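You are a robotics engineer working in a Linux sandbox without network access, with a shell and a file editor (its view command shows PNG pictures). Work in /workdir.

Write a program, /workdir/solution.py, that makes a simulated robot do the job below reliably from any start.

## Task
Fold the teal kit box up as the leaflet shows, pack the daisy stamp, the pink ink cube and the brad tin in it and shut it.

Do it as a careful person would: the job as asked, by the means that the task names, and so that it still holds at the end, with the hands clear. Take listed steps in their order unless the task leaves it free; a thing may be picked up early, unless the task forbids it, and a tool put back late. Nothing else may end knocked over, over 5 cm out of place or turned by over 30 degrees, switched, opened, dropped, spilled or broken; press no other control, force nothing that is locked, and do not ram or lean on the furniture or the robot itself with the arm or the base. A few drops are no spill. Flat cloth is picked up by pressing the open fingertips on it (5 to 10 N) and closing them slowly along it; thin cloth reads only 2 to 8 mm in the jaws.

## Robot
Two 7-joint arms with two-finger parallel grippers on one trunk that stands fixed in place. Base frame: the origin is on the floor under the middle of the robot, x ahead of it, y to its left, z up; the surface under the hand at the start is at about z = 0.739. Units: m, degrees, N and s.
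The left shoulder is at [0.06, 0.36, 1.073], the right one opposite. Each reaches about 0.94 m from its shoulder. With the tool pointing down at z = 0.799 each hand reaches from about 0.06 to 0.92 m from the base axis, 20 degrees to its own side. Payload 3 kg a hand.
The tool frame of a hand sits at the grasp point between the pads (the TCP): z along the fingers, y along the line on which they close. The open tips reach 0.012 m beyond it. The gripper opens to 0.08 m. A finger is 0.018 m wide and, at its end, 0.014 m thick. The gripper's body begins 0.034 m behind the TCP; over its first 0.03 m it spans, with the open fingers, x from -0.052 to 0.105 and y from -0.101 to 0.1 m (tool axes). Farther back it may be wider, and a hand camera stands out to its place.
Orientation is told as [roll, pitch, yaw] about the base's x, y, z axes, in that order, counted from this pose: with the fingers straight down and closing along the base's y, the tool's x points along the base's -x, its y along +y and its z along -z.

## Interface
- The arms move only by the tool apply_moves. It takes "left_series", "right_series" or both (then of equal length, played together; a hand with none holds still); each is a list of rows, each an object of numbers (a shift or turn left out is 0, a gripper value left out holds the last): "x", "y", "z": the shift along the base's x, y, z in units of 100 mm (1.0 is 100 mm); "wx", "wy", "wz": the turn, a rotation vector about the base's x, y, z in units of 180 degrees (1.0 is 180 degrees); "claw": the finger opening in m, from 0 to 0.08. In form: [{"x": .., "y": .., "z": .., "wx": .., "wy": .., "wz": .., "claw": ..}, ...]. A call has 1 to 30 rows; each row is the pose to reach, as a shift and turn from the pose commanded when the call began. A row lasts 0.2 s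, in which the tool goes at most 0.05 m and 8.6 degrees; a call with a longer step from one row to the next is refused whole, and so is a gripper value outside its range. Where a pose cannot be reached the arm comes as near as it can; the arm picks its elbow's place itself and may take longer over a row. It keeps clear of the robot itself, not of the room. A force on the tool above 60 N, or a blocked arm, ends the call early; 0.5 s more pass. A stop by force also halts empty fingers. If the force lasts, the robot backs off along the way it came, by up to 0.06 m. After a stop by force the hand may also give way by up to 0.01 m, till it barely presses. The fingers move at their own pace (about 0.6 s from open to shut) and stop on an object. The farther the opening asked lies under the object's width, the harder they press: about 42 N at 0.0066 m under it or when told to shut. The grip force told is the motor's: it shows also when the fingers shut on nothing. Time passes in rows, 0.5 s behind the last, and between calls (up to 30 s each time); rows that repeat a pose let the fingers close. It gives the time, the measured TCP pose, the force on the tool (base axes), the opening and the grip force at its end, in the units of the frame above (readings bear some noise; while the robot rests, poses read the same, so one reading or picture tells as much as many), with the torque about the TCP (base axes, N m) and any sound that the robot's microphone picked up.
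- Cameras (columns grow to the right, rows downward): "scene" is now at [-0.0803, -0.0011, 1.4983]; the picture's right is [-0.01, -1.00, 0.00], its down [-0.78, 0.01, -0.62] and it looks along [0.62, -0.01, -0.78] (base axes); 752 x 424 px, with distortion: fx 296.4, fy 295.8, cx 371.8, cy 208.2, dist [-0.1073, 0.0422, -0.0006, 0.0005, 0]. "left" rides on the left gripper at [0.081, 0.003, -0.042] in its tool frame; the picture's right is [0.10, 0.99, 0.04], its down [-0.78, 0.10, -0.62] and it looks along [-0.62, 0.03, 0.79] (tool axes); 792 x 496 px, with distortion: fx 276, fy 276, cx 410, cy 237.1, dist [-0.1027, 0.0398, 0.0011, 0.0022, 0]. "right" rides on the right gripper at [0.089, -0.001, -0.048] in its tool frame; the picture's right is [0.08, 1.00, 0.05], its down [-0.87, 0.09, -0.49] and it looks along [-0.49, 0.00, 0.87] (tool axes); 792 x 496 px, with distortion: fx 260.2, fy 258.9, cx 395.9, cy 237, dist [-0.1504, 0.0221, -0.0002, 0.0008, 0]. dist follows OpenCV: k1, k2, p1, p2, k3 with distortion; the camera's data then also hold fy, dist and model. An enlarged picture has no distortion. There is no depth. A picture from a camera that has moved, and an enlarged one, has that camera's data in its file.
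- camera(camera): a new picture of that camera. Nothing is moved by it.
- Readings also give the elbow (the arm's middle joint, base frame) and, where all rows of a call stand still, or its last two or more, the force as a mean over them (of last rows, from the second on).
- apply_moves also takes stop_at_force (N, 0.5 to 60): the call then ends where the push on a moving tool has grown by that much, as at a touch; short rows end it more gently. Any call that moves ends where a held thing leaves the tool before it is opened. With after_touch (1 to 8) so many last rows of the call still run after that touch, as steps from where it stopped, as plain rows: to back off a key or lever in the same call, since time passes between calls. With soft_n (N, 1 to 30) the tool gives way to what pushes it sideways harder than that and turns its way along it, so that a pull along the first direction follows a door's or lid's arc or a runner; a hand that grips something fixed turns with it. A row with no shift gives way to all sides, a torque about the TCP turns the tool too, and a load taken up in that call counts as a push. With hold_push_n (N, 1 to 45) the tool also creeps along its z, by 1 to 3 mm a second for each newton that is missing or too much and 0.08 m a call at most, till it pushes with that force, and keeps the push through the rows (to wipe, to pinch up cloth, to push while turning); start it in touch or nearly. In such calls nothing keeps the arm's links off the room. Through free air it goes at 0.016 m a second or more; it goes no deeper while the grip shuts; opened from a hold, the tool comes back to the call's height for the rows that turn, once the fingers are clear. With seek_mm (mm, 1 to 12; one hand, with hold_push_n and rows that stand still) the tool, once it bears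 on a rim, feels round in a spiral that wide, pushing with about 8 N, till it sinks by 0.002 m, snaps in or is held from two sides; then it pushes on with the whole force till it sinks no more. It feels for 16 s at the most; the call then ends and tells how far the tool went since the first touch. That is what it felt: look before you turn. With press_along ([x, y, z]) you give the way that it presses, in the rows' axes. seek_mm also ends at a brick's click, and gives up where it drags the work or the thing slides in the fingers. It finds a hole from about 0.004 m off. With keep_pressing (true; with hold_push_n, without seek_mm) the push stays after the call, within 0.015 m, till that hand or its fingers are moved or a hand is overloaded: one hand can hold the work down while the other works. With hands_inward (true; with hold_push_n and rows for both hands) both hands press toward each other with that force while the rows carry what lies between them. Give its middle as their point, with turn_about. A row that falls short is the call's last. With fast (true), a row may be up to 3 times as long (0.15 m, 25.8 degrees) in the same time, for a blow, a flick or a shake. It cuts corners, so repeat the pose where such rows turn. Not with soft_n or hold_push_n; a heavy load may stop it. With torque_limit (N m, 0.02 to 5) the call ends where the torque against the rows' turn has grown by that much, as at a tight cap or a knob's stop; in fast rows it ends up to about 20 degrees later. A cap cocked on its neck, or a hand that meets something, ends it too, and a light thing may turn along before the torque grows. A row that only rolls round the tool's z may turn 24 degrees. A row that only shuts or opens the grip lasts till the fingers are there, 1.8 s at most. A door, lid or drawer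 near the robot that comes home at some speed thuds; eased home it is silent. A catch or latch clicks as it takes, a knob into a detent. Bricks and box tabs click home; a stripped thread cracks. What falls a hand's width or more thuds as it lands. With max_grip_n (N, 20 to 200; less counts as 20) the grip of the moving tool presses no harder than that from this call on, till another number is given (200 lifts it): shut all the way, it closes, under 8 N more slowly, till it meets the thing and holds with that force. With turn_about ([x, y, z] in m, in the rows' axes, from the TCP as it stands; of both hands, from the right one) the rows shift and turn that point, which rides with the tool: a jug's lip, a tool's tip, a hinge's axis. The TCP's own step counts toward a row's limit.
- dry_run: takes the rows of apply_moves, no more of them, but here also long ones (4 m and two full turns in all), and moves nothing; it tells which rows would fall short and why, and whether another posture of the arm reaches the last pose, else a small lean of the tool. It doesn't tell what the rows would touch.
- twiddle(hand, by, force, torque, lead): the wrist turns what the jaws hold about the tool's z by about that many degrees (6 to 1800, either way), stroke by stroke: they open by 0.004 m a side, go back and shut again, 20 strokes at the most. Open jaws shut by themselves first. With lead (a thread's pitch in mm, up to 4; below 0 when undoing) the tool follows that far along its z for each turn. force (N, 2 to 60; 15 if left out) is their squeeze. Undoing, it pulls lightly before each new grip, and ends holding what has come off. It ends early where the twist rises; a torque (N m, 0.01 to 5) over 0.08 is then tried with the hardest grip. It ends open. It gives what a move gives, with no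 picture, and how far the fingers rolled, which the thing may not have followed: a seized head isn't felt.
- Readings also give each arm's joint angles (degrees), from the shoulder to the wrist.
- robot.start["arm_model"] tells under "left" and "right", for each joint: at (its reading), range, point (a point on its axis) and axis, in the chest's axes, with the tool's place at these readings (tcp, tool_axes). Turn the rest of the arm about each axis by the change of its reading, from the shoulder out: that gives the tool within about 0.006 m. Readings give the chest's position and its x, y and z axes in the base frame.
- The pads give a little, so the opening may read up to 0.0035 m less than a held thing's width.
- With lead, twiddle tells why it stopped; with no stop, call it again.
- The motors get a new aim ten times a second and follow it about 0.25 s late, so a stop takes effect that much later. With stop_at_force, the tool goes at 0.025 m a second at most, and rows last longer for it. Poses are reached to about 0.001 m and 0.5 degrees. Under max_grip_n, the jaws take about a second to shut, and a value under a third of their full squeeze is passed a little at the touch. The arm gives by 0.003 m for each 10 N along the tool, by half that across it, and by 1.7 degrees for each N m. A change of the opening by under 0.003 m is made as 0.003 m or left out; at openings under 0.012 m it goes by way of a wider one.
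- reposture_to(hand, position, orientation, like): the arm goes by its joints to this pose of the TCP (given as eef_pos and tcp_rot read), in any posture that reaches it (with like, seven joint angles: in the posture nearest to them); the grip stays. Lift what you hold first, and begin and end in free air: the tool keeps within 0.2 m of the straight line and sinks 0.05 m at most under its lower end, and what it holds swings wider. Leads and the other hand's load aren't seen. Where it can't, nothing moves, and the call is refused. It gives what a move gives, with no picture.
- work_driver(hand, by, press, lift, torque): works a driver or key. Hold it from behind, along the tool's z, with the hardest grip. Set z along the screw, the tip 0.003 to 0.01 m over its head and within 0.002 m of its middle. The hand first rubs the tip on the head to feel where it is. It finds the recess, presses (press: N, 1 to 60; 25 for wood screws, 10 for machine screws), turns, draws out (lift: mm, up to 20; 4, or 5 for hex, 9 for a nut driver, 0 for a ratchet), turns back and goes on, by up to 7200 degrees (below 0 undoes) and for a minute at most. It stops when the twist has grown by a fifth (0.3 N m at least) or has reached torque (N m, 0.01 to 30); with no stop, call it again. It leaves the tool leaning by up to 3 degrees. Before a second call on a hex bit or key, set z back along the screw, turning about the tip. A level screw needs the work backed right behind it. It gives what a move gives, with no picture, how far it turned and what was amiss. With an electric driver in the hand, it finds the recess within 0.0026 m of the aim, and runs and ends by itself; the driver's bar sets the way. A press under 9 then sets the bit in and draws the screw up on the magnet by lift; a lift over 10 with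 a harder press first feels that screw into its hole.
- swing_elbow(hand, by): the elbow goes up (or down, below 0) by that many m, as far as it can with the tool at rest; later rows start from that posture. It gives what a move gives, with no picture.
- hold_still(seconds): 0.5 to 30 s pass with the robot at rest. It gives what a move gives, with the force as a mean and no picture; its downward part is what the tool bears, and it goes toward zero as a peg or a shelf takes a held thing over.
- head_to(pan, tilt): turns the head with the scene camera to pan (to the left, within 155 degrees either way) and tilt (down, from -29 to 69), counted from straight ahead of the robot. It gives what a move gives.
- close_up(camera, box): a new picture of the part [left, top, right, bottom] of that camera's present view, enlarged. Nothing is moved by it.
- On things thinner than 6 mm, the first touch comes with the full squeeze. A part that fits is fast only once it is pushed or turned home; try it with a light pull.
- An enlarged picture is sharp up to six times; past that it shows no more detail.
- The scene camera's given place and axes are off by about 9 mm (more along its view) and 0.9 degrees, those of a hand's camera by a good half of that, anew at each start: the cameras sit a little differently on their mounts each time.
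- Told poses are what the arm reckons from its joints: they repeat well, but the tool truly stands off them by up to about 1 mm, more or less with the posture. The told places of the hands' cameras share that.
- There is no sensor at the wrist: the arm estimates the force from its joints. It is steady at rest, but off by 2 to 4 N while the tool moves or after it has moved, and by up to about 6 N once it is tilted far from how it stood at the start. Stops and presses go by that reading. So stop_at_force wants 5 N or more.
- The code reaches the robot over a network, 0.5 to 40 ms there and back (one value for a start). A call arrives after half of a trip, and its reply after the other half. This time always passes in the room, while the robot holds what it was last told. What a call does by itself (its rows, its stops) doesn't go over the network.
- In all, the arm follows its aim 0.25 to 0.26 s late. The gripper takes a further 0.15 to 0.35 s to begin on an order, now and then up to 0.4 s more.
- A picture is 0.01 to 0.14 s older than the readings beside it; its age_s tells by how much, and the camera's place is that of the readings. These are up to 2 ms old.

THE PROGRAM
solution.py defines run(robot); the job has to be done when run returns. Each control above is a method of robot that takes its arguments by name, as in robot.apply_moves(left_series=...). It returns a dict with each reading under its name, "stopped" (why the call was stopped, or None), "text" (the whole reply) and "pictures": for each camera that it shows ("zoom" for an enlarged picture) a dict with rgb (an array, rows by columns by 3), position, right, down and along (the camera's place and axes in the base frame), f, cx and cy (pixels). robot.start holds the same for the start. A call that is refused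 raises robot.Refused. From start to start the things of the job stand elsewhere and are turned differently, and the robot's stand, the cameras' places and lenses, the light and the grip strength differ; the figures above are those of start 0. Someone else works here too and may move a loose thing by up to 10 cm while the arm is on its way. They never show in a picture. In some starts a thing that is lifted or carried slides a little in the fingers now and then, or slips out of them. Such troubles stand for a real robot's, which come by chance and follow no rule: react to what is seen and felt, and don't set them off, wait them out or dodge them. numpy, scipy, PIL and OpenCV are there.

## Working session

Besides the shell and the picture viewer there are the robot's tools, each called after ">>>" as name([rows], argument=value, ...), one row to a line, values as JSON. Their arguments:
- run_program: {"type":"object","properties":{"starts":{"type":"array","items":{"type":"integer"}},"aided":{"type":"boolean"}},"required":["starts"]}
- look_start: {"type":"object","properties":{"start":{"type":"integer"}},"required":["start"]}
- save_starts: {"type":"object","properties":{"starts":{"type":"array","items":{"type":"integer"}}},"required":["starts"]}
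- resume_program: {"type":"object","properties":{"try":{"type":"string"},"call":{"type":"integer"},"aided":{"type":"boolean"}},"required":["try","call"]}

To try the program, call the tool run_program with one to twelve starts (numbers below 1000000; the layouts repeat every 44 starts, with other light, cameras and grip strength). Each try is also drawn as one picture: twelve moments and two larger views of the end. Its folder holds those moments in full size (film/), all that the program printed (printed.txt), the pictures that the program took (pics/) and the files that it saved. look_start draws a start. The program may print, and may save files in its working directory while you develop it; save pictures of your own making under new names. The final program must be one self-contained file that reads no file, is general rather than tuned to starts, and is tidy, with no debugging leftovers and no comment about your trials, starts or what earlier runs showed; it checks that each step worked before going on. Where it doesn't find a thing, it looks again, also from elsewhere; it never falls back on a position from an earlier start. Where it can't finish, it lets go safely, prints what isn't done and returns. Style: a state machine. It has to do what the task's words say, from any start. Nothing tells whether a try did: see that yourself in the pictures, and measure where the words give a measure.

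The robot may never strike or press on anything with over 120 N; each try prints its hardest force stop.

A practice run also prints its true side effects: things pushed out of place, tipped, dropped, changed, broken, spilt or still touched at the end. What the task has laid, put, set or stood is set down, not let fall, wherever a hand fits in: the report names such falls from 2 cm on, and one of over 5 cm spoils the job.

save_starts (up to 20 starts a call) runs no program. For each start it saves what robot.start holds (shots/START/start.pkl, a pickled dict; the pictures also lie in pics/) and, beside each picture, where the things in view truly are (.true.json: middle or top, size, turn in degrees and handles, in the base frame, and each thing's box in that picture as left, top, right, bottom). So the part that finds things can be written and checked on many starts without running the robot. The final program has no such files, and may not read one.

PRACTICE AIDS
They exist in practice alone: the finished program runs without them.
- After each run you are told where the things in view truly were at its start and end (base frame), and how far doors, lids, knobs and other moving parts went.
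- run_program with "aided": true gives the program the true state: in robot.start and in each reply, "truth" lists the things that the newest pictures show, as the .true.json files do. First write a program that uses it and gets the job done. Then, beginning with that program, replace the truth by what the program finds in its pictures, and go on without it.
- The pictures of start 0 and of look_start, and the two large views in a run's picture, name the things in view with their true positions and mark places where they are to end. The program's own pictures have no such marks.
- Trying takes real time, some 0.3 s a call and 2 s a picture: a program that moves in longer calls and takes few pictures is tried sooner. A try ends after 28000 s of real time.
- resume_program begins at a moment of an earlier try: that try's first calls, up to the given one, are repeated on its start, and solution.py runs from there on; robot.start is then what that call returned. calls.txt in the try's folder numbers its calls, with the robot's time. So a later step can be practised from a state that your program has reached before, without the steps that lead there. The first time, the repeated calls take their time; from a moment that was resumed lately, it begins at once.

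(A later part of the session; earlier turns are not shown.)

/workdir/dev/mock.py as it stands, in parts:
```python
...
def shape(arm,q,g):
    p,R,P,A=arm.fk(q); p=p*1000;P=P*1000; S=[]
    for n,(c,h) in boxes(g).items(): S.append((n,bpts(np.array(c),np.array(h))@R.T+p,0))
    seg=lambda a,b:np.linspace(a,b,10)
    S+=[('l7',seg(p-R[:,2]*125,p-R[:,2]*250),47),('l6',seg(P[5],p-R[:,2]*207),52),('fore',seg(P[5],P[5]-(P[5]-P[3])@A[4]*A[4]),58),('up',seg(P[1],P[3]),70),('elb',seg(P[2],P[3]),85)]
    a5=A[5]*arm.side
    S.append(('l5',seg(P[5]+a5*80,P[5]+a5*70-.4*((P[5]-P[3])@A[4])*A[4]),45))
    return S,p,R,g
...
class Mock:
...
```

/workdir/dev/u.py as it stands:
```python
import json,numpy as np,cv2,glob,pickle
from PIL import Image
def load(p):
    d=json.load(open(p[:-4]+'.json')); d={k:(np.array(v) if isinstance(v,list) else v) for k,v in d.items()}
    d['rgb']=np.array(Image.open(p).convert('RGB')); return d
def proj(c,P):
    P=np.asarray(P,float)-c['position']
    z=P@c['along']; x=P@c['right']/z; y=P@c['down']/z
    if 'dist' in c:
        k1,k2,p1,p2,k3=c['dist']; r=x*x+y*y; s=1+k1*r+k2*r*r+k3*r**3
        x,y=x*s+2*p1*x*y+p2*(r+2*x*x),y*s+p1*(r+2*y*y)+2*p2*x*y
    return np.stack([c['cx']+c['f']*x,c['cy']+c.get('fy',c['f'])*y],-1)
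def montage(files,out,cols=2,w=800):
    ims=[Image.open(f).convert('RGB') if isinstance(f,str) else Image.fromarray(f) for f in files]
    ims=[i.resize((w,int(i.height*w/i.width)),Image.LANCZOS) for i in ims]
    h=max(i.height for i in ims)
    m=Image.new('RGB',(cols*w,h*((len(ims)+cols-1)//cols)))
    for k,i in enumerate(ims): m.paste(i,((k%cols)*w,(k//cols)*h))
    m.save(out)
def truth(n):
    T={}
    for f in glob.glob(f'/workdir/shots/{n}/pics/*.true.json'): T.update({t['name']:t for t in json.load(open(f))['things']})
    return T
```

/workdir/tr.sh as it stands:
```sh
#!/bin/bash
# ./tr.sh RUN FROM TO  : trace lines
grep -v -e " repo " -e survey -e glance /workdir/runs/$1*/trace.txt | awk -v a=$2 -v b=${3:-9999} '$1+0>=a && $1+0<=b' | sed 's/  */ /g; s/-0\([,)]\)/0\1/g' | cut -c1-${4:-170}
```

```bash
cd /workdir && cat src/d_vision.py; ls runs | tail -12
```

```text
# ---------------------------------------------------------------------------------------------- seeing the card

Matches = namedtuple("Matches", "view panels points pixels normals sought")
PLACE = ("x", "y", "yaw")
SHRINK = 2


def sample(image, pixels):
    pixels = np.clip(pixels, -1e4, 1e4).astype(np.float32)
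    return cv2.remap(image, pixels[..., 0], pixels[..., 1], cv2.INTER_LINEAR, borderMode=cv2.BORDER_REPLICATE)


def tealness(rgb):
    return (rgb[..., 1] - rgb[..., 0]) / (rgb[..., 1] + rgb[..., 0] + 4)


def is_teal(rgb):
    return (tealness(rgb) > 0.165) & (rgb[..., 2] > rgb[..., 0]) & (rgb[..., 1] > 12)


def blobs(mask):
    """The connected parts of a mask, largest first."""
    count, labels, stats, _ = cv2.connectedComponentsWithStats(mask.astype(np.uint8))
    return [labels == i for i in sorted(range(1, count), key=lambda i: -stats[i, cv2.CC_STAT_AREA])[:30]]


class View:
    """A picture freed of distortion. mount is the error of its camera's told pose: a shift and a turn."""

    def __init__(self, camera, picture, mount):
        self.camera = camera
        self.focus = np.array([picture["f"], picture.get("fy", picture["f"])])
        self.centre = np.array([picture["cx"], picture["cy"]])
        self.told = 1000 * np.array(picture["position"]), np.array([picture[k] for k in ("right", "down", "along")]).T
        self.rgb = np.asarray(picture["rgb"], np.float32)
        self.size = np.array(self.rgb.shape[1::-1])
        if picture.get("dist") is not None:
            lens = np.array([[self.focus[0], 0, self.centre[0]], [0, self.focus[1], self.centre[1]], [0, 0, 1]])
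            self.rgb = cv2.undistort(self.rgb, lens, np.asarray(picture["dist"], float))
        self.rgb = cv2.GaussianBlur(self.rgb, (0, 0), 0.6)
        self.card = self.card_mask()
        self.areas = np.bincount(self.card.ravel())
        self.remount(mount)

    def remount(self, mount):
        self.eye, self.axes = compose(self.told, (mount[:3], turn(mount[3:])))

    def card_mask(self):
        """The larger teal patches, numbered and with their holes filled."""
        teal = is_teal(self.rgb[::SHRINK, ::SHRINK]).astype(np.uint8)
        parts = blobs(cv2.morphologyEx(cv2.medianBlur(teal, 3), cv2.MORPH_CLOSE, np.ones((4, 4), np.uint8)))
        mask = np.zeros_like(teal)
        for number, part in enumerate(parts, 1):
            if part.sum() > 0.15 * parts[0].sum():
                rims, _ = cv2.findContours(part.astype(np.uint8), cv2.RETR_EXTERNAL, cv2.CHAIN_APPROX_SIMPLE)
                cv2.drawContours(mask, rims, -1, number, -1, offset=(-1, -1))
        return mask

    def project(self, points):
        local = (np.asarray(points, float) - self.eye) @ self.axes
        return self.centre + self.focus * local[..., :2] / np.maximum(local[..., 2:], 5)

    def rays(self, pixels):
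        return unit(np.c_[(pixels - self.centre) / self.focus, np.ones(len(pixels))] @ self.axes.T)

    def on_plane(self, pixels, height):
        rays = self.rays(pixels)
        return self.eye + rays * ((height - self.eye[2]) / np.minimum(rays[:, 2], -1e-3))[:, None]

    def shows(self, pixels, border=0):
        return ((pixels >= border) & (pixels < self.size - border)).all(-1)

    def overlap(self, corners):
        drawn = np.zeros_like(self.card)
        for panel in corners:
            cv2.fillConvexPoly(drawn, np.round(self.project(panel) * (8 / SHRINK)).astype(np.int32), 1, shift=3)
        covered = np.bincount(self.card[drawn > 0], minlength=len(self.areas))
        return covered[1:].sum() / max(covered[0] + self.areas[1:] @ (covered[1:] > 0), 1)


def overlap(views, box):
    """How well the box's silhouette covers the teal patches that it touches in the views, from 0 to 1."""
    corners = panel_corners(box)
    return np.mean([view.overlap(corners) for view in views])


def best_of(views, box, changes):
    """The box with that change which fits best; one that is hardly better than none is not made."""
    return {**box, **max([{}, *changes], key=lambda change: overlap(views, {**box, **change}) - 3e-4 * bool(change))}


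def fit_silhouette(views, box, free=PLACE, steps=(16, 8, 4, 2)):
    for step in steps:
        for _ in range(10):
            before = box
            for key in free:
                size = step * (0.4 if key == "yaw" else 1)
                box = best_of(views, box, [{key: box[key] + size}, {key: box[key] - size}])
            if box == before:
                break
    return box


def search_box(view, box):
    """Finds the box anywhere in a view, however it is turned."""
    if not view.card.any():
        return box
    middle = np.concatenate(panel_corners({**box, "x": 0, "y": 0, "yaw": 0})).mean(0)
    seen = view.on_plane(np.argwhere(view.card)[:, ::-1] * SHRINK, middle[2]).mean(0)
    guesses = [{**box, **dict(zip("xy", seen - rz(yaw) @ middle)), "yaw": yaw} for yaw in range(-180, 180, 30)]
    guesses = sorted((fit_silhouette([view], guess, steps=(16, 8)) for guess in guesses),
                     key=lambda guess: -overlap([view], guess))
    return max((fit_silhouette([view], guess, steps=(4, 2)) for guess in guesses[:5]),
               key=lambda guess: overlap([view], guess))


def expected_edges(view, frames):
    """Points of the card where the view should go from teal to something else, with the outward way there."""
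    names, local, world, along, rear, cut = [], [], [], [], [], []
    for name, (origin, axes) in frames.items():
        panel = PANELS[name]
        face = HALF_CARD * np.sign((view.eye - origin) @ axes[:, 2]) * UP
        for i, (a, b) in enumerate(zip(panel.outline, np.roll(panel.outline, -1, 0))):
            points = np.linspace(a, b, int(length(b - a) / 4) + 1)[1:-1] + face
            names += [name] * len(points)
            cut += [i in panel.cut] * len(points)
            local.append(points)
            world.append(points @ axes.T + origin)
            along.append(np.tile(axes @ unit(b - a), (len(points), 1)))
            rear.append(np.tile(np.r_[axes @ face * -2, axes @ edge_normals(panel.outline)[i]], (len(points), 1)))
    local, world, along, rear = map(np.concatenate, (local, world, along, rear))
    pixels = view.project(world)
    normals = unit((view.project(world + along) - pixels) @ [[0, 1], [-1, 0]])
    normals *= np.sign(dot(normals, view.project(world + rear[:, 3:]) - pixels))[:, None]
    core = dot(normals, view.project(world + rear[:, :3]) - pixels)
    at, inside, outside = (first_hit(frames, view.eye, view.rays(pixels + normals * np.reshape(way, (-1, 1))))
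                           for way in (0, -3, np.maximum(core, 0) + 3))
    keep = (at > length(world - view.eye) - 2) & np.isfinite(inside) & view.shows(pixels, 12)
    keep &= np.isinf(outside) | (np.array(cut) & (core > 1.5))
    keep &= (world - view.eye) @ view.axes[:, 2] > 30
    return np.array(names)[keep], local[keep], pixels[keep], normals[keep]


def match_edges(view, box, span):
    """Looks up to span pixels to both sides of each expected edge for the place where the teal ends."""
    names, points, pixels, normals = expected_edges(view, panel_frames(box))
    if not len(points):
        return Matches(view, names, points, pixels, normals, names)
    ways = np.arange(-span - 3, span + 3.1, 0.5)
    across = pixels[:, None] + normals[:, None] * ways[:, None]
    beside = normals[:, None] @ [[0, 1], [-1, 0]]
    colours = np.mean([sample(view.rgb, across + k * beside) for k in (-1, 0, 1)], 0)
    teal, excess = tealness(colours), colours[..., 1] - colours[..., 0]
    before, after = teal[:, 1:-11], np.minimum(teal[:, 8:-4], teal[:, 10:-2])
    drop = (teal[:, 4:-8] - teal[:, 8:-4]) * ((before > 0.17) & (after < 0.45 * before))
    pick = np.argmax(drop * np.exp(-0.5 * (ways[6:-6] / span) ** 2), 1)
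    rows, window = np.arange(len(pick))[:, None], pick[:, None] + np.arange(3, 11)
    slope = np.maximum(excess[rows, window] - excess[rows, window + 1], 0) ** 2 + 1e-9
    way = dot(slope, ways[window] + 0.25) / slope.sum(1)
    found = drop.max(1) > 0.06
    return Matches(view, names[found], points[found], (pixels + normals * way[:, None])[found], normals[found], names)


def edge_misses(matches, frames):
    world = np.empty_like(matches.points)
    for name, (origin, axes) in frames.items():
        mine = matches.panels == name
        world[mine] = matches.points[mine] @ axes.T + origin
    return dot(matches.view.project(world) - matches.pixels, matches.normals)


def fit_edges(views, box, free=PLACE, mounts=None, spans=(9, 5, 3), slack=1.0):
    """Refines the free values of the box on its edges; given mounts, it refines these too, in place."""
    cameras = list(mounts or ())
    prior = np.r_[[box[key] for key in free], np.zeros(6 * len(cameras))]
    leeway = slack * np.array([1.5 if key == "yaw" else 4 for key in free] + [4, 4, 4, 0.4, 0.4, 0.4] * len(cameras))
    values = np.concatenate([prior[:len(free)], *(mounts[camera] for camera in cameras)])

    def adopt(trial):
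        for camera, mount in zip(cameras, trial[len(free):].reshape(-1, 6)):
            mounts[camera] = mount.copy()
        for view in views:
            if view.camera in cameras:
                view.remount(mounts[view.camera])
        return {**box, **dict(zip(free, trial.tolist()))}

    def misses(trial, matches, scale):
        frames = panel_frames(adopt(trial))
        miss = np.concatenate([edge_misses(m, frames) for m in matches])
        return np.r_[np.sign(miss) * scale * np.sqrt(np.log1p((miss / scale) ** 2)), (trial - prior) / leeway]

    for span in spans:
        matches = [match_edges(view, adopt(values), span) for view in views]
        values = least_squares(misses, values, x_scale=leeway, max_nfev=8, args=(matches, span / 4)).x
    return adopt(values)


def edge_support(views, box):
    """The share of the expected edges that the views show close to where they should be."""
    frames = panel_frames(box)
    matches = [match_edges(view, box, 4) for view in views]
    near = sum((np.abs(edge_misses(m, frames)) < 2.5).sum() for m in matches)
    return near / max(sum(len(m.sought) for m in matches), 30)


def measure_box(views, box, creases):
    """Fits the box's place and the angles of the creases, which may be far from what was expected."""
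    stances = (False, True) if "back" in creases else (box["tipped"],)
    box = best_of(views, box, [fit_silhouette(views, {**box, "tipped": tipped}) for tipped in stances])
    box = best_of(views, box, [dict.fromkeys(creases, angle) for angle in range(0, 91, 15)])
    for name in creases:
        box = best_of(views, box, [{name: angle} for angle in range(0, 111, 10)])
    box = fit_silhouette(views, box, PLACE + creases, (4, 2))
    return fit_edges(views, box, PLACE + creases)


046_start119
046_start36
046_start55
046_start6
046_start89
046_start98
047_start22
047_start24
047_start32
047_start37
047_start55
047_start98
```

```bash
cd /workdir && cat dev/mock2.py; cat mk40.sh; cat dev/t11.py; cat dev/ed.py
```

```text
"""ideal-perception dry run of the real program: python3 dev/mock2.py [plan] N..."""
import sys; sys.path.insert(0,'/workdir/dev')
import mock as M, numpy as np, pickle, glob, traceback
from u import truth
G={}; exec(compile(''.join(open(f).read() for f in sorted(glob.glob('/workdir/src/*.py'))),'solution','exec'),G)
ROOMS=pickle.load(open('/workdir/dev/rooms.pkl','rb')); PLAN='plan' in sys.argv
def ik(s,q,p,R,n=10):
    q=q.copy(); mid=s.rng.mean(1); half=(s.rng[:,1]-s.rng[:,0])/2
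    for i in range(n):
        p1,R1,P,A=s.fk(q); e=np.r_[p-p1,.3*M.Rot.from_matrix(R@R1.T).as_rotvec()]
        if np.linalg.norm(e)<2e-4: break
        J=np.r_[np.cross(A,p1-P).T,.3*A.T]; Ji=J.T@np.linalg.inv(J@J.T+1e-4*np.eye(6))
        stuck=(np.abs(q-mid)>half-.01)&((Ji@e)*(q-mid)>0); J=J*~stuck; Ji=J.T@np.linalg.inv(J@J.T+1e-4*np.eye(6))
        d=Ji@e+(np.eye(7)-Ji@J)@(-.1*((q-mid)/half)**31)*(i<2); q=np.clip(q+d*min(1,.4/np.abs(d).max()),s.rng[:,0],s.rng[:,1])
    return q,np.linalg.norm(e)*1000
M.Arm.ik=ik
class Mock(M.Mock):
    def play(s,rows):
        s.n+=1; W=s.worst; where='>'.join(f'{f.name[:9]}:{f.lineno}' for f in traceback.extract_stack() if f.filename=='solution' and (f.name in vars(G['Job']) or f.name in vars(G['Folder']) or f.name in vars(G['Bench'])) and f.name!='go')
        def note(k,v,t): W[k]=min(W.get(k,(1e9,'')),(round(float(v)),t+' '+where))
        for i,row in enumerate(rows):
            for h,(p,R,g) in row.items():
                s.cmd[h]=(p,R); s.g[h]=s.g[h] if g is None else max(g,.003)
                if PLAN: continue
                s.q[h],e=s.arm[h].ik(s.q[h],p,R); note('err',-e,h)
                m=np.degrees(np.minimum(s.q[h]-s.arm[h].rng[:,0],s.arm[h].rng[:,1]-s.q[h])); note('joint',m.min(),f'{h[0]}J{m.argmin()+1}')
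            if PLAN or (len(rows)-1-i)%5: continue
            sh={h:M.shape(s.arm[h],s.q[h],s.g[h]) for h in s.arm}
            if np.linalg.norm(sh['left'][1]-sh['right'][1])<380: note('clear',*M.clear(sh['left'],sh['right'],False)); note('link',*M.clear(sh['left'],sh['right'],True))
            for h in sh:
                for n,pts,r in sh[h][0]:
                    if n not in('f1','f2'): note('low',pts[:,2].min()-r-s.z,h[0]+n)
                    note('wall',G['inside_by'](pts[:,:2]@[1,1j],[s.room['end']]).min()-r+45,h[0]+n)
                    lo=pts[pts[:,2]-r<s.z+250]
                    if len(lo): note('leaf',(G['inside_by'](lo[:,:2]@[1,1j],[s.room['leaflet']])+.25*(lo[:,2]-s.z)).min()-r,h[0]+n)
        s.t+=.2*len(rows)+.5
        return s.read()
    def apply_moves(s,**k):
        r=M.Mock.apply_moves(s,**k)
        if 'hold_push_n' in k:
            for h in s.arm:
                if h+'_series' in k: r[h+'_ft_force']=[0,0,k['hold_push_n']]; r[h+'_eef_pos'][2]-=.003; s.cmd[h]=(s.cmd[h][0]-[0,0,.003+.00033*k['hold_push_n']],s.cmd[h][1]); r['text']='heard: click, click'
        return r
    def reposture_to(s,hand,position,orientation,like):
        R=M.Rot.from_euler('xyz',orientation,degrees=True).as_matrix()@M.R0; s.q[hand]=np.radians(like); s.t+=2
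        return s.play([{hand:(np.array(position),R,None)}])
ONLY=[a[1:] for a in sys.argv if a[0]=='=']
LIM=dict(err=-1,joint=6,clear=10,link=18,low=10,wall=15,leaf=10)
for n in [int(a) for a in sys.argv[1:] if a.isdigit()]:
    m=Mock(n); m.room=ROOMS[n]; job=G['Job'](m); job.box=dict(m.room['box']); T=job.table=G['Table'].__new__(G['Table']); vars(T).update(m.room); T.things=[T.board]
    job.glance=lambda h:None; job.close_up=job.view=lambda *a:None; job.survey=lambda *a:job.view_all_round()
    def catch(*a,f=job.catch_edge):
        try: f(*a)
        except G['Setback']: pass
    job.catch_edge=catch; out=[]; way=T.way_to
    def way_to(site,box,sh):
        P=way(site,box,sh); p=P[-1] if len(P) else np.array([box[k] for k in('x','y','yaw')]); pl=G['placed']; fp=G['footprint'](box)
        t=f"({p[0]:.0f},{p[1]:.0f},{p[2]:.0f})"; r=max(np.abs(pl(w,p)-sh[h][:2]@[1,1j]).max() for h,w in site.wrists.items())
        c=T.clearance(pl(np.r_[fp,site.sweep],p)).min(); su=G['inside_by'](pl(site.support,p),[T.front,T.end]).min(); pc=T.clearance(pl(fp,P[2:])).min() if len(P)>2 else 99
        t+=f'r{r:.0f}'*int(r>735)+f'c{c:.0f}'*int(c<18)+f's{su:.0f}'*int(su<10)+f'p{pc:.0f}'*int(pc<8)
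        if not out or out[-1].split(')')[0]!=t.split(')')[0]: out.append(t)
        return P
    T.way_to=way_to; bad=[]; m.worst={}; job.survey()
    for name,st in G['steps_of'](job).items():
        if 'find' in name or 'pack' in name: continue
        m.worst={}; PLAN='plan' in sys.argv or bool(ONLY) and not any(o in name for o in ONLY)
        try: st.action(); job.survey()
        except G['Setback'] as e: bad.append(f'   {name} SETBACK {e}')
        bad+=[f'   {name}: {k} {v[0]} {v[1]}' for k,v in m.worst.items() if v[0]<LIM[k]]
    if bad or not ONLY: print(n,*out,'' if PLAN else f'calls {m.n} t {m.t:.0f}'); [print(b) for b in bad]
#!/bin/bash
export OMP_NUM_THREADS=1; cd /workdir
python3 dev/mock2.py "$@" $(seq 0 19) > /tmp/a.txt & python3 dev/mock2.py "$@" $(seq 20 39) > /tmp/b.txt; wait; cat /tmp/a.txt /tmp/b.txt > /tmp/m.txt
"""clearances of real runs from joints.txt"""
import sys; sys.path.insert(0,'/workdir/dev')
import mock as M, numpy as np, pickle, glob, re, json
R=pickle.load(open('/workdir/dev/rooms.pkl','rb'))
for d in sorted(sum((glob.glob(f'/workdir/runs/{a}') for a in sys.argv[1:]),[])):
    n=int(d.split('start')[1])%44; m=M.Mock(n if n<40 else 0); W={}; tr={}; st=''
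    for l in open(d+'/trace.txt'):
        w=l.split()
        if w[0]=='==': st=''.join(x[:3] for x in w[1:] if x!='the')
        elif w[0].isdigit(): tr[w[0]]=(st,w[1])
    for l in open(d+'/joints.txt'):
        q=[np.radians(json.loads(x)) for x in re.findall(r'\[[^\]]*\]',l)[:2]]; k=l.split()[0]
        sh=[M.shape(m.arm[h],x,.03) for h,x in zip(('left','right'),q)]; V=[]
        if np.linalg.norm(sh[0][1]-sh[1][1])<380: V+=[('link',*M.clear(*sh,True),32),('hand',*M.clear(*sh,False),15)]
        for h,x in zip(('left','right'),q):
            g=np.degrees(np.minimum(x-m.arm[h].rng[:,0],m.arm[h].rng[:,1]-x)); V.append(('joint',g.min(),f'{h[0]}J{g.argmin()+1}',3))
        if n<40:
            a,far=R[n]['end']; V+=[('wall',(far+45-pts[:,:2]@[np.cos(np.radians(a)),np.sin(np.radians(a))]).min()-r,nm,35) for nm,pts,r in sh[1][0]]
        for kind,v,t,lim in V:
            key=(tr[k][0],kind)
            if v<lim and v<W.get(key,(1e9,))[0]: W[key]=(round(v),t,k,tr[k][1])
    print(d[14:],'; '.join(f'{a} {b} '+' '.join(map(str,v)) for (a,b),v in W.items()))
def ed(f,*pairs):
    p='/workdir/'+(f if '/' in f else 'src/'+f+'.py'); s=open(p).read()
    for a,b in zip(pairs[::2],pairs[1::2]):
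        if isinstance(a,tuple):
            i=s.index(a[0]); j=s.index(a[1],i) if a[1] else len(s); s=s[:i]+b+s[j:]
        elif a not in s: print('MISSING in',f,':',a[:70])
        else: s=s.replace(a,b)
    open(p,'w').write(s)
```

```bash
cd /workdir && cat runs/047_start32/log.txt | head -30; grep -n "ears" -A22 runs/047_start32/trace.txt | grep -v survey | cut -c1-200 | head -40; grep -n "SETBACK" runs/047*/log.txt | head -20
```

```text
#0 0s == find the box
#41 survey (611,-184,-89) err(-0.4,1.3,-0.1)
#41 60s == raise the left side
#59 survey (524,-166,-80) err(-0.7,1.2,0.4)
#89 survey (525,-168,-80) err(-0.4,0.9,0.4) LS=78/79
#89 137s == raise the right side
#119 survey (527,-168,-80) err(-1.1,0.3,0.3) RS=80/80
#119 193s == turn the left ears in
#127 glance  err(-1.2,2.8,0.7)
#142 SETBACK a pose was out of reach ['turn_ears:1136', 'go:837', 'move:298']
#167 END 259s RS=80 LS=85 RFE=-1 LFE=85 RBE=-1 LBE=126 FW=1 WT=-0 IW=-0 BW=-0 LID=0 RW=0 LW=0 FL=0
101:== turn the left ears in
102-120 turn_e:1127 repo R(118.1,184.9,214.8)F(1,0,-0)g80 |  box(-1,0,0)  
103-121 turn_e:1127  R(59.5,195.7,94.6)F(-2,0,-1)g40 |    
104-122 turn_e:1127  R(60.1,195.2,18.6)F(-1,-1,0)g40 |    
105-123 turn_e:1127 P R(59.8,196.7,16.7)F(0,-7,27)g40 |  box(-1,2,0)  
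106-124 turn_e:1132 repo L(-162.8,-101.7,214.8)F(-2,-1,0)g80 |    
107-125 turn_e:1132  L(-104.0,-111.4,85.1)F(-2,-1,0)g36 |  box(-1,3,0)  
108-126 turn_e:1133 hold L(-103.9,-111.1,84.6)F(-2,-1,0)g36 R(59.8,197.0,16.7)F(0,-7,27)g40 |    
109-128 turn_e:1134  L(-94.7,-111.3,40.3)F(-1,-2,2)g36 |  box(-1,3,1)  
110-129 turn_e:1135  L(-94.9,-111.8,40.7)F(-1,-1,2)g5 |    
111-130 turn_e:1136  L(-64.4,-28.9,41.6)F(-2,1,0)g6 | LS=82 LFE=145 box(0,2,1)  
112-131 turn_e:1137 hold L(-64.5,-28.9,41.4)F(-2,1,0)g6 R(57.8,197.2,16.7)F(0,-6,27)g40 |    
113-132 turn_e:1138  L(-45.1,-69.3,44.5)F(-2,-0,1)g5 | LS=79 LFE=86   
114-133 turn_e:1139  L(-45.1,-68.8,44.0)F(-2,-0,0)g30 |    
115-134 turn_e:1140  L(-48.5,-69.4,94.3)F(-2,-1,-2)g30 |    
116-135 turn_e:1131  L(-97.8,-61.3,215.0)F(-0,-0,0)g30 |    
117-136 turn_e:1132 repo L(-163.6,122.2,215.2)F(-2,-2,1)g30 |    
118-137 turn_e:1132  L(-104.3,111.7,84.6)F(-2,-2,0)g36 |    
119-138 turn_e:1133 hold L(-104.5,111.6,84.6)F(-2,-2,0)g36 R(57.8,197.3,16.7)F(1,-6,28)g40 |    
120-#139 glance  err(-0.5,0.5,-0.1)
121-140 turn_e:1134  L(-94.7,112.7,40.8)F(-2,-2,0)g36 |  box(0,1,0)  
122-141 turn_e:1135  L(-94.6,112.2,40.4)F(-2,-2,0)g4 |    
123-142 turn_e:1136  L(-52.2,42.0,42.1)F(-2,1,1)g4 | LS=85 LBE=126   ['left hand out of reach, approached as far as the arm can: row 21 (row 21: the arm would meet the other arm; short by 0.002 m and 
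runs/047_start24/log.txt:25:#396 SETBACK the box is no longer where it was ['set_upright:1228', 'pinch:997', 'glance:1517']
runs/047_start32/log.txt:10:#142 SETBACK a pose was out of reach ['turn_ears:1136', 'go:837', 'move:298']
runs/047_start37/log.txt:2:#25 SETBACK stopped in row 3 (right hand): the arm was blocked (forearm on something outside); the commanded pose is now the measured one ['look_round:953', 'allround:1512', 'view_all_round:918']
runs/047_start37/log.txt:4:#50 SETBACK stopped in row 3 (right hand): the arm was blocked; the commanded pose is now the measured one ['look_round:953', 'allround:1512', 'view_all_round:918']
runs/047_start37/log.txt:6:#75 SETBACK stopped in row 3 (right hand): the arm was blocked; the commanded pose is now the measured one ['look_round:953', 'allround:1512', 'view_all_round:918']
runs/047_start37/log.txt:8:#100 SETBACK stopped in row 3 (right hand): the arm was blocked (forearm on something outside); the commanded pose is now the measured one ['look_round:953', 'allround:1512', 'view_all_round:918']
runs/047_start37/log.txt:10:#124 SETBACK stopped in row 3 (right hand): the arm was blocked; the commanded pose is now the measured one ['look_round:953', 'allround:1512', 'view_all_round:918']
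runs/047_start37/log.txt:12:#149 SETBACK stopped in row 3 (right hand): the arm was blocked; the commanded pose is now the measured one ['look_round:953', 'allround:1512', 'view_all_round:918']
runs/047_start55/log.txt:12:#181 SETBACK the box is no longer where it was ['turn_ears:1133', 'glance:1517', 'glance:939']
```

```bash
cd /workdir && export OMP_NUM_THREADS=1; python3 dev/t11.py '047*'; sed -n 1,200p dev/mock.py | grep -n "def shape" -A22
```

```text
047_start22 rairigsid hand 13 blk/blk 144 crease:1107; turlefearin link 17 l6/l5 180 turn_e:1138; turrigearin joint 1 rJ4 198 turn_e:1133; locfrowal joint 0 rJ4 236 lock_f:1162; locfrowal link 30 body/l7 273 lock_f:1179; locfrowal hand 12 body/blk 273 lock_f:1179; folfla hand 13 body/blk 395 catch_:1062; folfla link 28 l7/blk 399 crease:1106
047_start24 railefsid hand 13 blk/blk 96 crease:1107; rairigsid hand 14 blk/blk 125 crease:1106; locfrowal link 27 body/l7 254 lock_f:1179; locfrowal hand 11 body/blk 254 lock_f:1179; folfla hand 11 body/blk 379 crease:1105; folfla link 27 l7/blk 380 crease:1106
047_start32 rairigsid hand 15 blk/blk 109 crease:1107; turlefearin link 24 l6/l5 167 L(-52.1,41.9,42.0)F(-2,1,1)g4
047_start37 
047_start55 railefsid hand 14 blk/blk 133 crease:1107; rairigsid hand 13 blk/blk 162 crease:1106; turrigearin joint 1 rJ4 234 turn_e:1132; locfrowal link 29 body/l7 309 lock_f:1179; locfrowal hand 13 body/blk 309 lock_f:1179; folfla hand 13 body/blk 436 catch_:1061; folfla link 29 l7/blk 441 crease:1106
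047_start98 finbox wall 27 cam 33 look_r:953; railefsid hand 15 blk/blk 97 crease:1107; rairigsid hand 14 blk/blk 126 crease:1106; locfrowal link 31 body/l7 255 lock_f:1179; locfrowal hand 13 body/blk 255 lock_f:1179; folfla hand 14 body/blk 381 crease:1105; folfla link 29 l7/blk 383 crease:1107
31:def shape(arm,q,g):
32-    p,R,P,A=arm.fk(q); p=p*1000;P=P*1000; S=[]
33-    for n,(c,h) in boxes(g).items(): S.append((n,bpts(np.array(c),np.array(h))@R.T+p,0))
34-    seg=lambda a,b:np.linspace(a,b,10)
35-    S+=[('l7',seg(p-R[:,2]*125,p-R[:,2]*250),47),('l6',seg(P[5],p-R[:,2]*207),52),('fore',seg(P[5],P[5]-(P[5]-P[3])@A[4]*A[4]),58),('up',seg(P[1],P[3]),70),('elb',seg(P[2],P[3]),85)]
36-    a5=A[5]*arm.side
37-    S.append(('l5',seg(P[5]+a5*80,P[5]+a5*70-.4*((P[5]-P[3])@A[4])*A[4]),45))
38-    return S,p,R,g
39-def clear(a,b,links=None):
40-    best=(1e9,'')
41-    for (S,_,_,_),(T,p,R,g),fl in ((a,b,0),(b,a,1)):
42-        for n,pts,r in S:
43-            if links is not None and bool(r)!=links: continue
44-            L=(pts-p)@R
45-            for m,(c,h) in boxes(g).items():
46-                d=np.abs(L-c)-h; d=(np.linalg.norm(np.maximum(d,0),axis=1)+np.minimum(d.max(1),0)).min()-r
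47-                best=min(best,(d,f'{m}/{n}' if fl else f'{n}/{m}'))
48-            if r and not fl:
49-                for m,qs,r2 in T:
50-                    if r2: best=min(best,(np.linalg.norm(pts[:,None]-qs,axis=2).min()-r-r2,f'{n}/{m}'))
51-    return best
52-exec(open('/workdir/dev/box.py').read())
53-def cardpts(A):
```

```bash
cd /workdir && ./tr.sh 047_start55 168 200 210; grep -c . runs/047_start55/calls.txt; sed -n 175,182p runs/047_start55/calls.txt | cut -c1-300
```

```text
175 turn_e:1127 R(60.2,194.8,93.6)F(1,0,0)g40 | 
176 turn_e:1127 R(59.4,195.4,18.7)F(1,0,1)g40 | 
177 turn_e:1127 P R(59.9,195.2,16.7)F(5,-8,27)g40 | box(0,0,0) 
179 turn_e:1132 L(-102.8,-111.9,85.0)F(0,-1,-1)g36 | 
180 turn_e:1133 hold L(-103.1,-112.0,85.1)F(-1,0,-1)g36 R(59.9,195.3,16.7)F(5,-8,28)g40 | 
182 L(-107.7,-111.9,134.6)F(0,-1,-1)g36 | 
183 R(67.0,195.2,63.7)F(1,0,1)g40 | box(1,-1,0) 
184 L(-155.7,-124.8,214.6)F(0,-1,0)g36 R(115.5,209.0,215.6)F(0,0,1)g40 | 
194 turn_e:1127 R(60.0,194.8,93.3)F(1,0,2)g40 | 
195 turn_e:1127 R(59.8,194.5,18.9)F(1,-1,-1)g40 | 
196 turn_e:1127 P R(59.9,195.2,16.7)F(5,-10,28)g40 | 
198 turn_e:1132 L(-102.7,-112.4,84.9)F(0,-1,1)g36 | 
199 turn_e:1133 hold L(-102.7,-112.3,84.9)F(0,-1,1)g36 R(59.9,195.2,16.7)F(5,-10,28)g40 | 
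500
175 252.4 s apply_moves
176 253.7 s apply_moves
177 255.2 s apply_moves
178 258.8 s reposture_to
179 260.1 s apply_moves
180 261.1 s hold_still
181 261.1 s camera
182 263.1 s apply_moves
```

```bash
cd /workdir && grep -n "stopped\|force" runs/047_start55/trace.txt | cut -c1-260; ./tr.sh 047_start55 226 244 200
```

```text
174:204 turn_e:1137 hold L(-65.1,-28.7,40.9)F(-1,-1,0)g5 R(57.6,196.6,17.1)F(1,-3,2)g40 | BW=-1 box(-1,1,0) stopped (right hand): the force on the tool passed its limit at 60 N (the readings are from after th 
209:241 turn_e:1138  R(48.6,-48.7,42.6)F(1,-0,1)g5 | RFE=113  stopped in row 7 (right hand): the held thing left the tool; the commanded pose is now the measured  
230 turn_e:1127 L(-59.4,194.9,94.2)F(-2,-1,-1)g40 | 
231 turn_e:1127 L(-59.3,195.0,18.7)F(-1,-1,1)g40 | 
232 turn_e:1127 P L(-58.9,195.9,16.6)F(-2,-12,29)g40 | box(1,0,0) 
234 turn_e:1132 R(100.8,-112.0,85.4)F(0,0,1)g36 | 
235 turn_e:1133 hold L(-58.9,196.0,16.6)F(-2,-11,28)g40 R(100.6,-112.1,85.4)F(0,0,1)g36 | 
237 turn_e:1134 R(93.1,-111.2,40.9)F(1,1,1)g36 | box(0,1,0) 
238 turn_e:1135 R(93.0,-111.9,41.3)F(1,1,1)g5 | 
239 turn_e:1136 R(64.4,-30.2,41.5)F(-1,1,-1)g6 | RS=83 RFE=144 box(0,2,0) 
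240 turn_e:1137 hold L(-59.1,197.2,16.6)F(-2,-11,28)g40 R(64.5,-30.1,41.3)F(-2,1,-1)g6 | 
241 turn_e:1138 R(48.6,-48.7,42.6)F(1,0,1)g5 | RFE=113 stopped in row 7 (right hand): the held thing left the tool; the commanded pose is now the measured 
242 turn_e:1138 R(44.9,-69.5,44.2)F(2,-1,0)g5 | RS=81 RFE=86 
243 turn_e:1139 R(44.9,-70.0,44.6)F(2,-1,0)g30 | 
244 turn_e:1140 R(48.8,-69.4,94.2)F(0,0,0)g30 | 
```

```bash
cd /workdir && export OMP_NUM_THREADS=1; sed -n 1,24p runs/047_start37/trace.txt | cut -c1-170; cat > dev/t12.py <<'E'
import sys; sys.path.insert(0,'/workdir/dev')
import mock as M, numpy as np, pickle, re, json
R=pickle.load(open('/workdir/dev/rooms.pkl','rb')); n=37; m=M.Mock(n); print(R[n]['end'],R[n]['front'],{k:R[n]['box'][k] for k in ('x','y','yaw')})
for l in list(open('/workdir/runs/047_start37/joints.txt'))[8:20]:
    q=[np.radians(json.loads(x)) for x in re.findall(r'\[[^\]]*\]',l)[:2]]
    sh=M.shape(m.arm['right'],q[1],.08); a,far=R[n]['end']
    print(l.split()[0],np.round(sh[1]),np.degrees(q[1]).round(),{nm:round((far+45-pts[:,:2]@[np.cos(np.radians(a)),np.sin(np.radians(a))]).min()-r) for nm,pts,r in sh[0] if nm in('cam','l6','fore','elb','l5')})
print(sorted((round(R[n]['end'][0]),round(R[n]['end'][1])) for n in R))
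E
python3 dev/t12.py
```

```text
== find the box
1 look_r:944 repo L(-19.9,450.1,280.1)F(-0,-2,0)g80 |  box(-110,-68,-150)  
2 look_r:944 repo R(-20.0,-450.1,280.1)F(-2,0,1)g80 |    
4 look_r:951 repo R(29.2,52.0,214.6)F(0,-1,-0)g80 |  box(-8,6,1)  
5 look_r:951  R(0.4,0.1,95.3)F(1,-1,-0)g0 |    
6 look_r:952  R(0.0,-0.0,40.0)F(2,-0,0)g0 |    
7 look_r:952 P R(0.5,0.0,11.3)F(1,-1,2)g0 |    
8 look_r:952 P R(0.7,0.2,7.6)F(3,0,10)g0 |    
9 look_r:953  R(25.9,43.7,214.0)F(0,-0,-1)g0 |    
10 look_r:953 repo R(-52.2,241.5,214.8)F(1,-1,1)g0 |    
11 look_r:953 repo L(-26.8,-89.0,214.7)F(-1,-0,0)g80 |    
12 look_r:953  L(-27.2,-89.1,214.7)F(-1,-0,-0)g80 R(-52.1,241.4,214.9)F(2,-1,-1)g80 |    
13 look_r:953 hold |    
17 look_r:953  L(-81.2,-184.3,215.5)F(1,0,0)g80 R(1.6,338.3,215.3)F(0,-2,1)g80 |    
18 look_r:953 repo L(-186.6,0.8,215.4)F(0,-1,0)g80 |    
19 look_r:953 repo R(70.0,173.9,215.0)F(1,-1,1)g80 |    
20 look_r:953  L(-186.7,0.6,215.1)F(0,-1,1)g80 R(69.9,174.0,215.0)F(1,-1,1)g80 |    
21 look_r:953 hold |    
25 look_r:953  L(-219.4,-57.9,215.6)F(0,-1,0)g80 R(93.2,236.1,214.8)F(2,-1,-0)g80 |   stopped in row 3 (right hand): the arm was blocked (forearm on something outside); t
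== find the box
26 look_r:944 repo L(-339.9,-402.2,279.9)F(0,0,-1)g80 |    
27 look_r:944 repo R(99.7,383.9,280.3)F(0,-1,1)g80 |    
29 look_r:951 repo R(28.2,52.2,215.1)F(0,-2,2)g80 |  box(-8,0,2)  
30 look_r:951  R(-0.6,-0.1,95.5)F(0,-1,-0)g0 |    
(np.float64(266.0), np.float64(660.8998545586437)) (np.float64(176.0), np.float64(-199.55177688910413)) {'x': np.float64(381.60410654430626), 'y': np.float64(-71.49115142330047), 'yaw': -151.6}
10 [ 543. -252.  947.] [-73.  30.  87. 134. -40.  52. -94.] {'cam': 412, 'l6': 379, 'fore': 161, 'elb': 118, 'l5': 351}
11 [ 542. -252.  946.] [-73.  30.  87. 134. -40.  52. -94.] {'cam': 412, 'l6': 379, 'fore': 161, 'elb': 118, 'l5': 351}
12 [ 542. -252.  946.] [-73.  30.  87. 134. -40.  52. -94.] {'cam': 412, 'l6': 379, 'fore': 161, 'elb': 118, 'l5': 351}
13 [ 542. -252.  946.] [-73.  30.  87. 134. -40.  52. -94.] {'cam': 412, 'l6': 379, 'fore': 161, 'elb': 118, 'l5': 351}
17 [ 543. -363.  947.] [ -90.   33.   90.  136.  -43.   53. -105.] {'cam': 301, 'l6': 280, 'fore': 101, 'elb': 94, 'l5': 276}
18 [ 543. -362.  946.] [ -89.   33.   90.  136.  -43.   53. -105.] {'cam': 302, 'l6': 281, 'fore': 102, 'elb': 94, 'l5': 277}
19 [ 403. -252.  946.] [-108.   37.  120.  159.  -42.   50.    3.] {'cam': 392, 'l6': 361, 'fore': 121, 'elb': 82, 'l5': 317}
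20 [ 404. -253.  947.] [-108.   37.  120.  159.  -42.   50.    3.] {'cam': 392, 'l6': 360, 'fore': 120, 'elb': 82, 'l5': 317}
21 [ 403. -253.  947.] [-108.   37.  120.  159.  -42.   50.    3.] {'cam': 392, 'l6': 360, 'fore': 120, 'elb': 82, 'l5': 317}
25 [ 414. -319.  947.] [-116.   42.  117.  159.  -47.   54.   -4.] {'cam': 326, 'l6': 302, 'fore': 78, 'elb': 70, 'l5': 271}
26 [ 414. -319.  947.] [-116.   42.  117.  159.  -47.   54.   -5.] {'cam': 326, 'l6': 301, 'fore': 77, 'elb': 69, 'l5': 271}
27 [ 480. -451. 1012.] [-127.   35.  117.  143.  -36.   60.  -35.] {'cam': 194, 'l6': 208, 'fore': 94, 'elb': 101, 'l5': 238}
[(264, 665), (264, 665), (264, 694), (264, 713), (265, 689), (265, 823), (266, 661), (266, 793), (267, 748), (267, 751), (267, 836), (268, 775), (268, 805), (268, 818), (269, 675), (269, 781), (270, 783), (270, 799), (271, 673), (271, 715), (271, 736), (272, 794), (272, 834), (273, 715), (273, 757), (274, 680), (274, 700), (274, 777), (274, 803), (274, 809), (274, 809), (275, 688), (275, 741), (275, 817), (276, 686), (276, 746), (276, 818), (277, 796), (278, 762), (278, 829)]
```

```bash
cd /workdir && ls runs/047_start37 runs/047_start37/film runs/044_start24 | head -70 | tr '\n' ' '; grep -h "blocked" runs/04[0-6]*/trace.txt | cut -c1-200 | head; python3 dev/t11.py '044_start24'
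```

```text
runs/044_start24: cal_016.pkl cal_024.pkl cal_032.pkl calls.txt film film.png gl_046.pkl gl_064.pkl gl_080.pkl gl_089.pkl gl_110.pkl gl_119.pkl gl_144.pkl gl_157.pkl gl_181.pkl gl_194.pkl gl_215.pkl gl_233.pkl gl_242.pkl gl_282.pkl joints.txt log.txt pics printed.txt solution.py states.txt sv_040.pkl sv_058.pkl sv_076.pkl sv_106.pkl sv_136.pkl sv_173.pkl sv_210.pkl sv_229.pkl sv_277.pkl trace.txt  runs/047_start37: cal_017.pkl cal_042.pkl cal_067.pkl cal_092.pkl cal_116.pkl cal_141.pkl calls.txt film film.png joints.txt log.txt pics printed.txt solution.py trace.txt  runs/047_start37/film: 00_0s.png 01_15s.png 02_36s.png 03_54s.png 04_76s.png 05_88s.png 06_108s.png 07_126s.png 08_153s.png 09_186s.png 10_213s.png 11_241s.png 286 tilt_t:1086  R(-0.4,16.9,135.4)F(3,0,-2)g10 | BW=48 LID=6 box(2,6,0) t53 stopped in row 14 (right hand): the arm was blocked; the commanded pose is now the measured one 
044_start24 railefsid hand 14 blk/blk 96 crease:994; rairigsid hand 14 blk/blk 126 crease:994; locfrowal link 29 body/l7 254 lock_f:1066; locfrowal hand 12 body/blk 254 lock_f:1066; raibacwal wall -1 elb 286 tilt_t:1086
```

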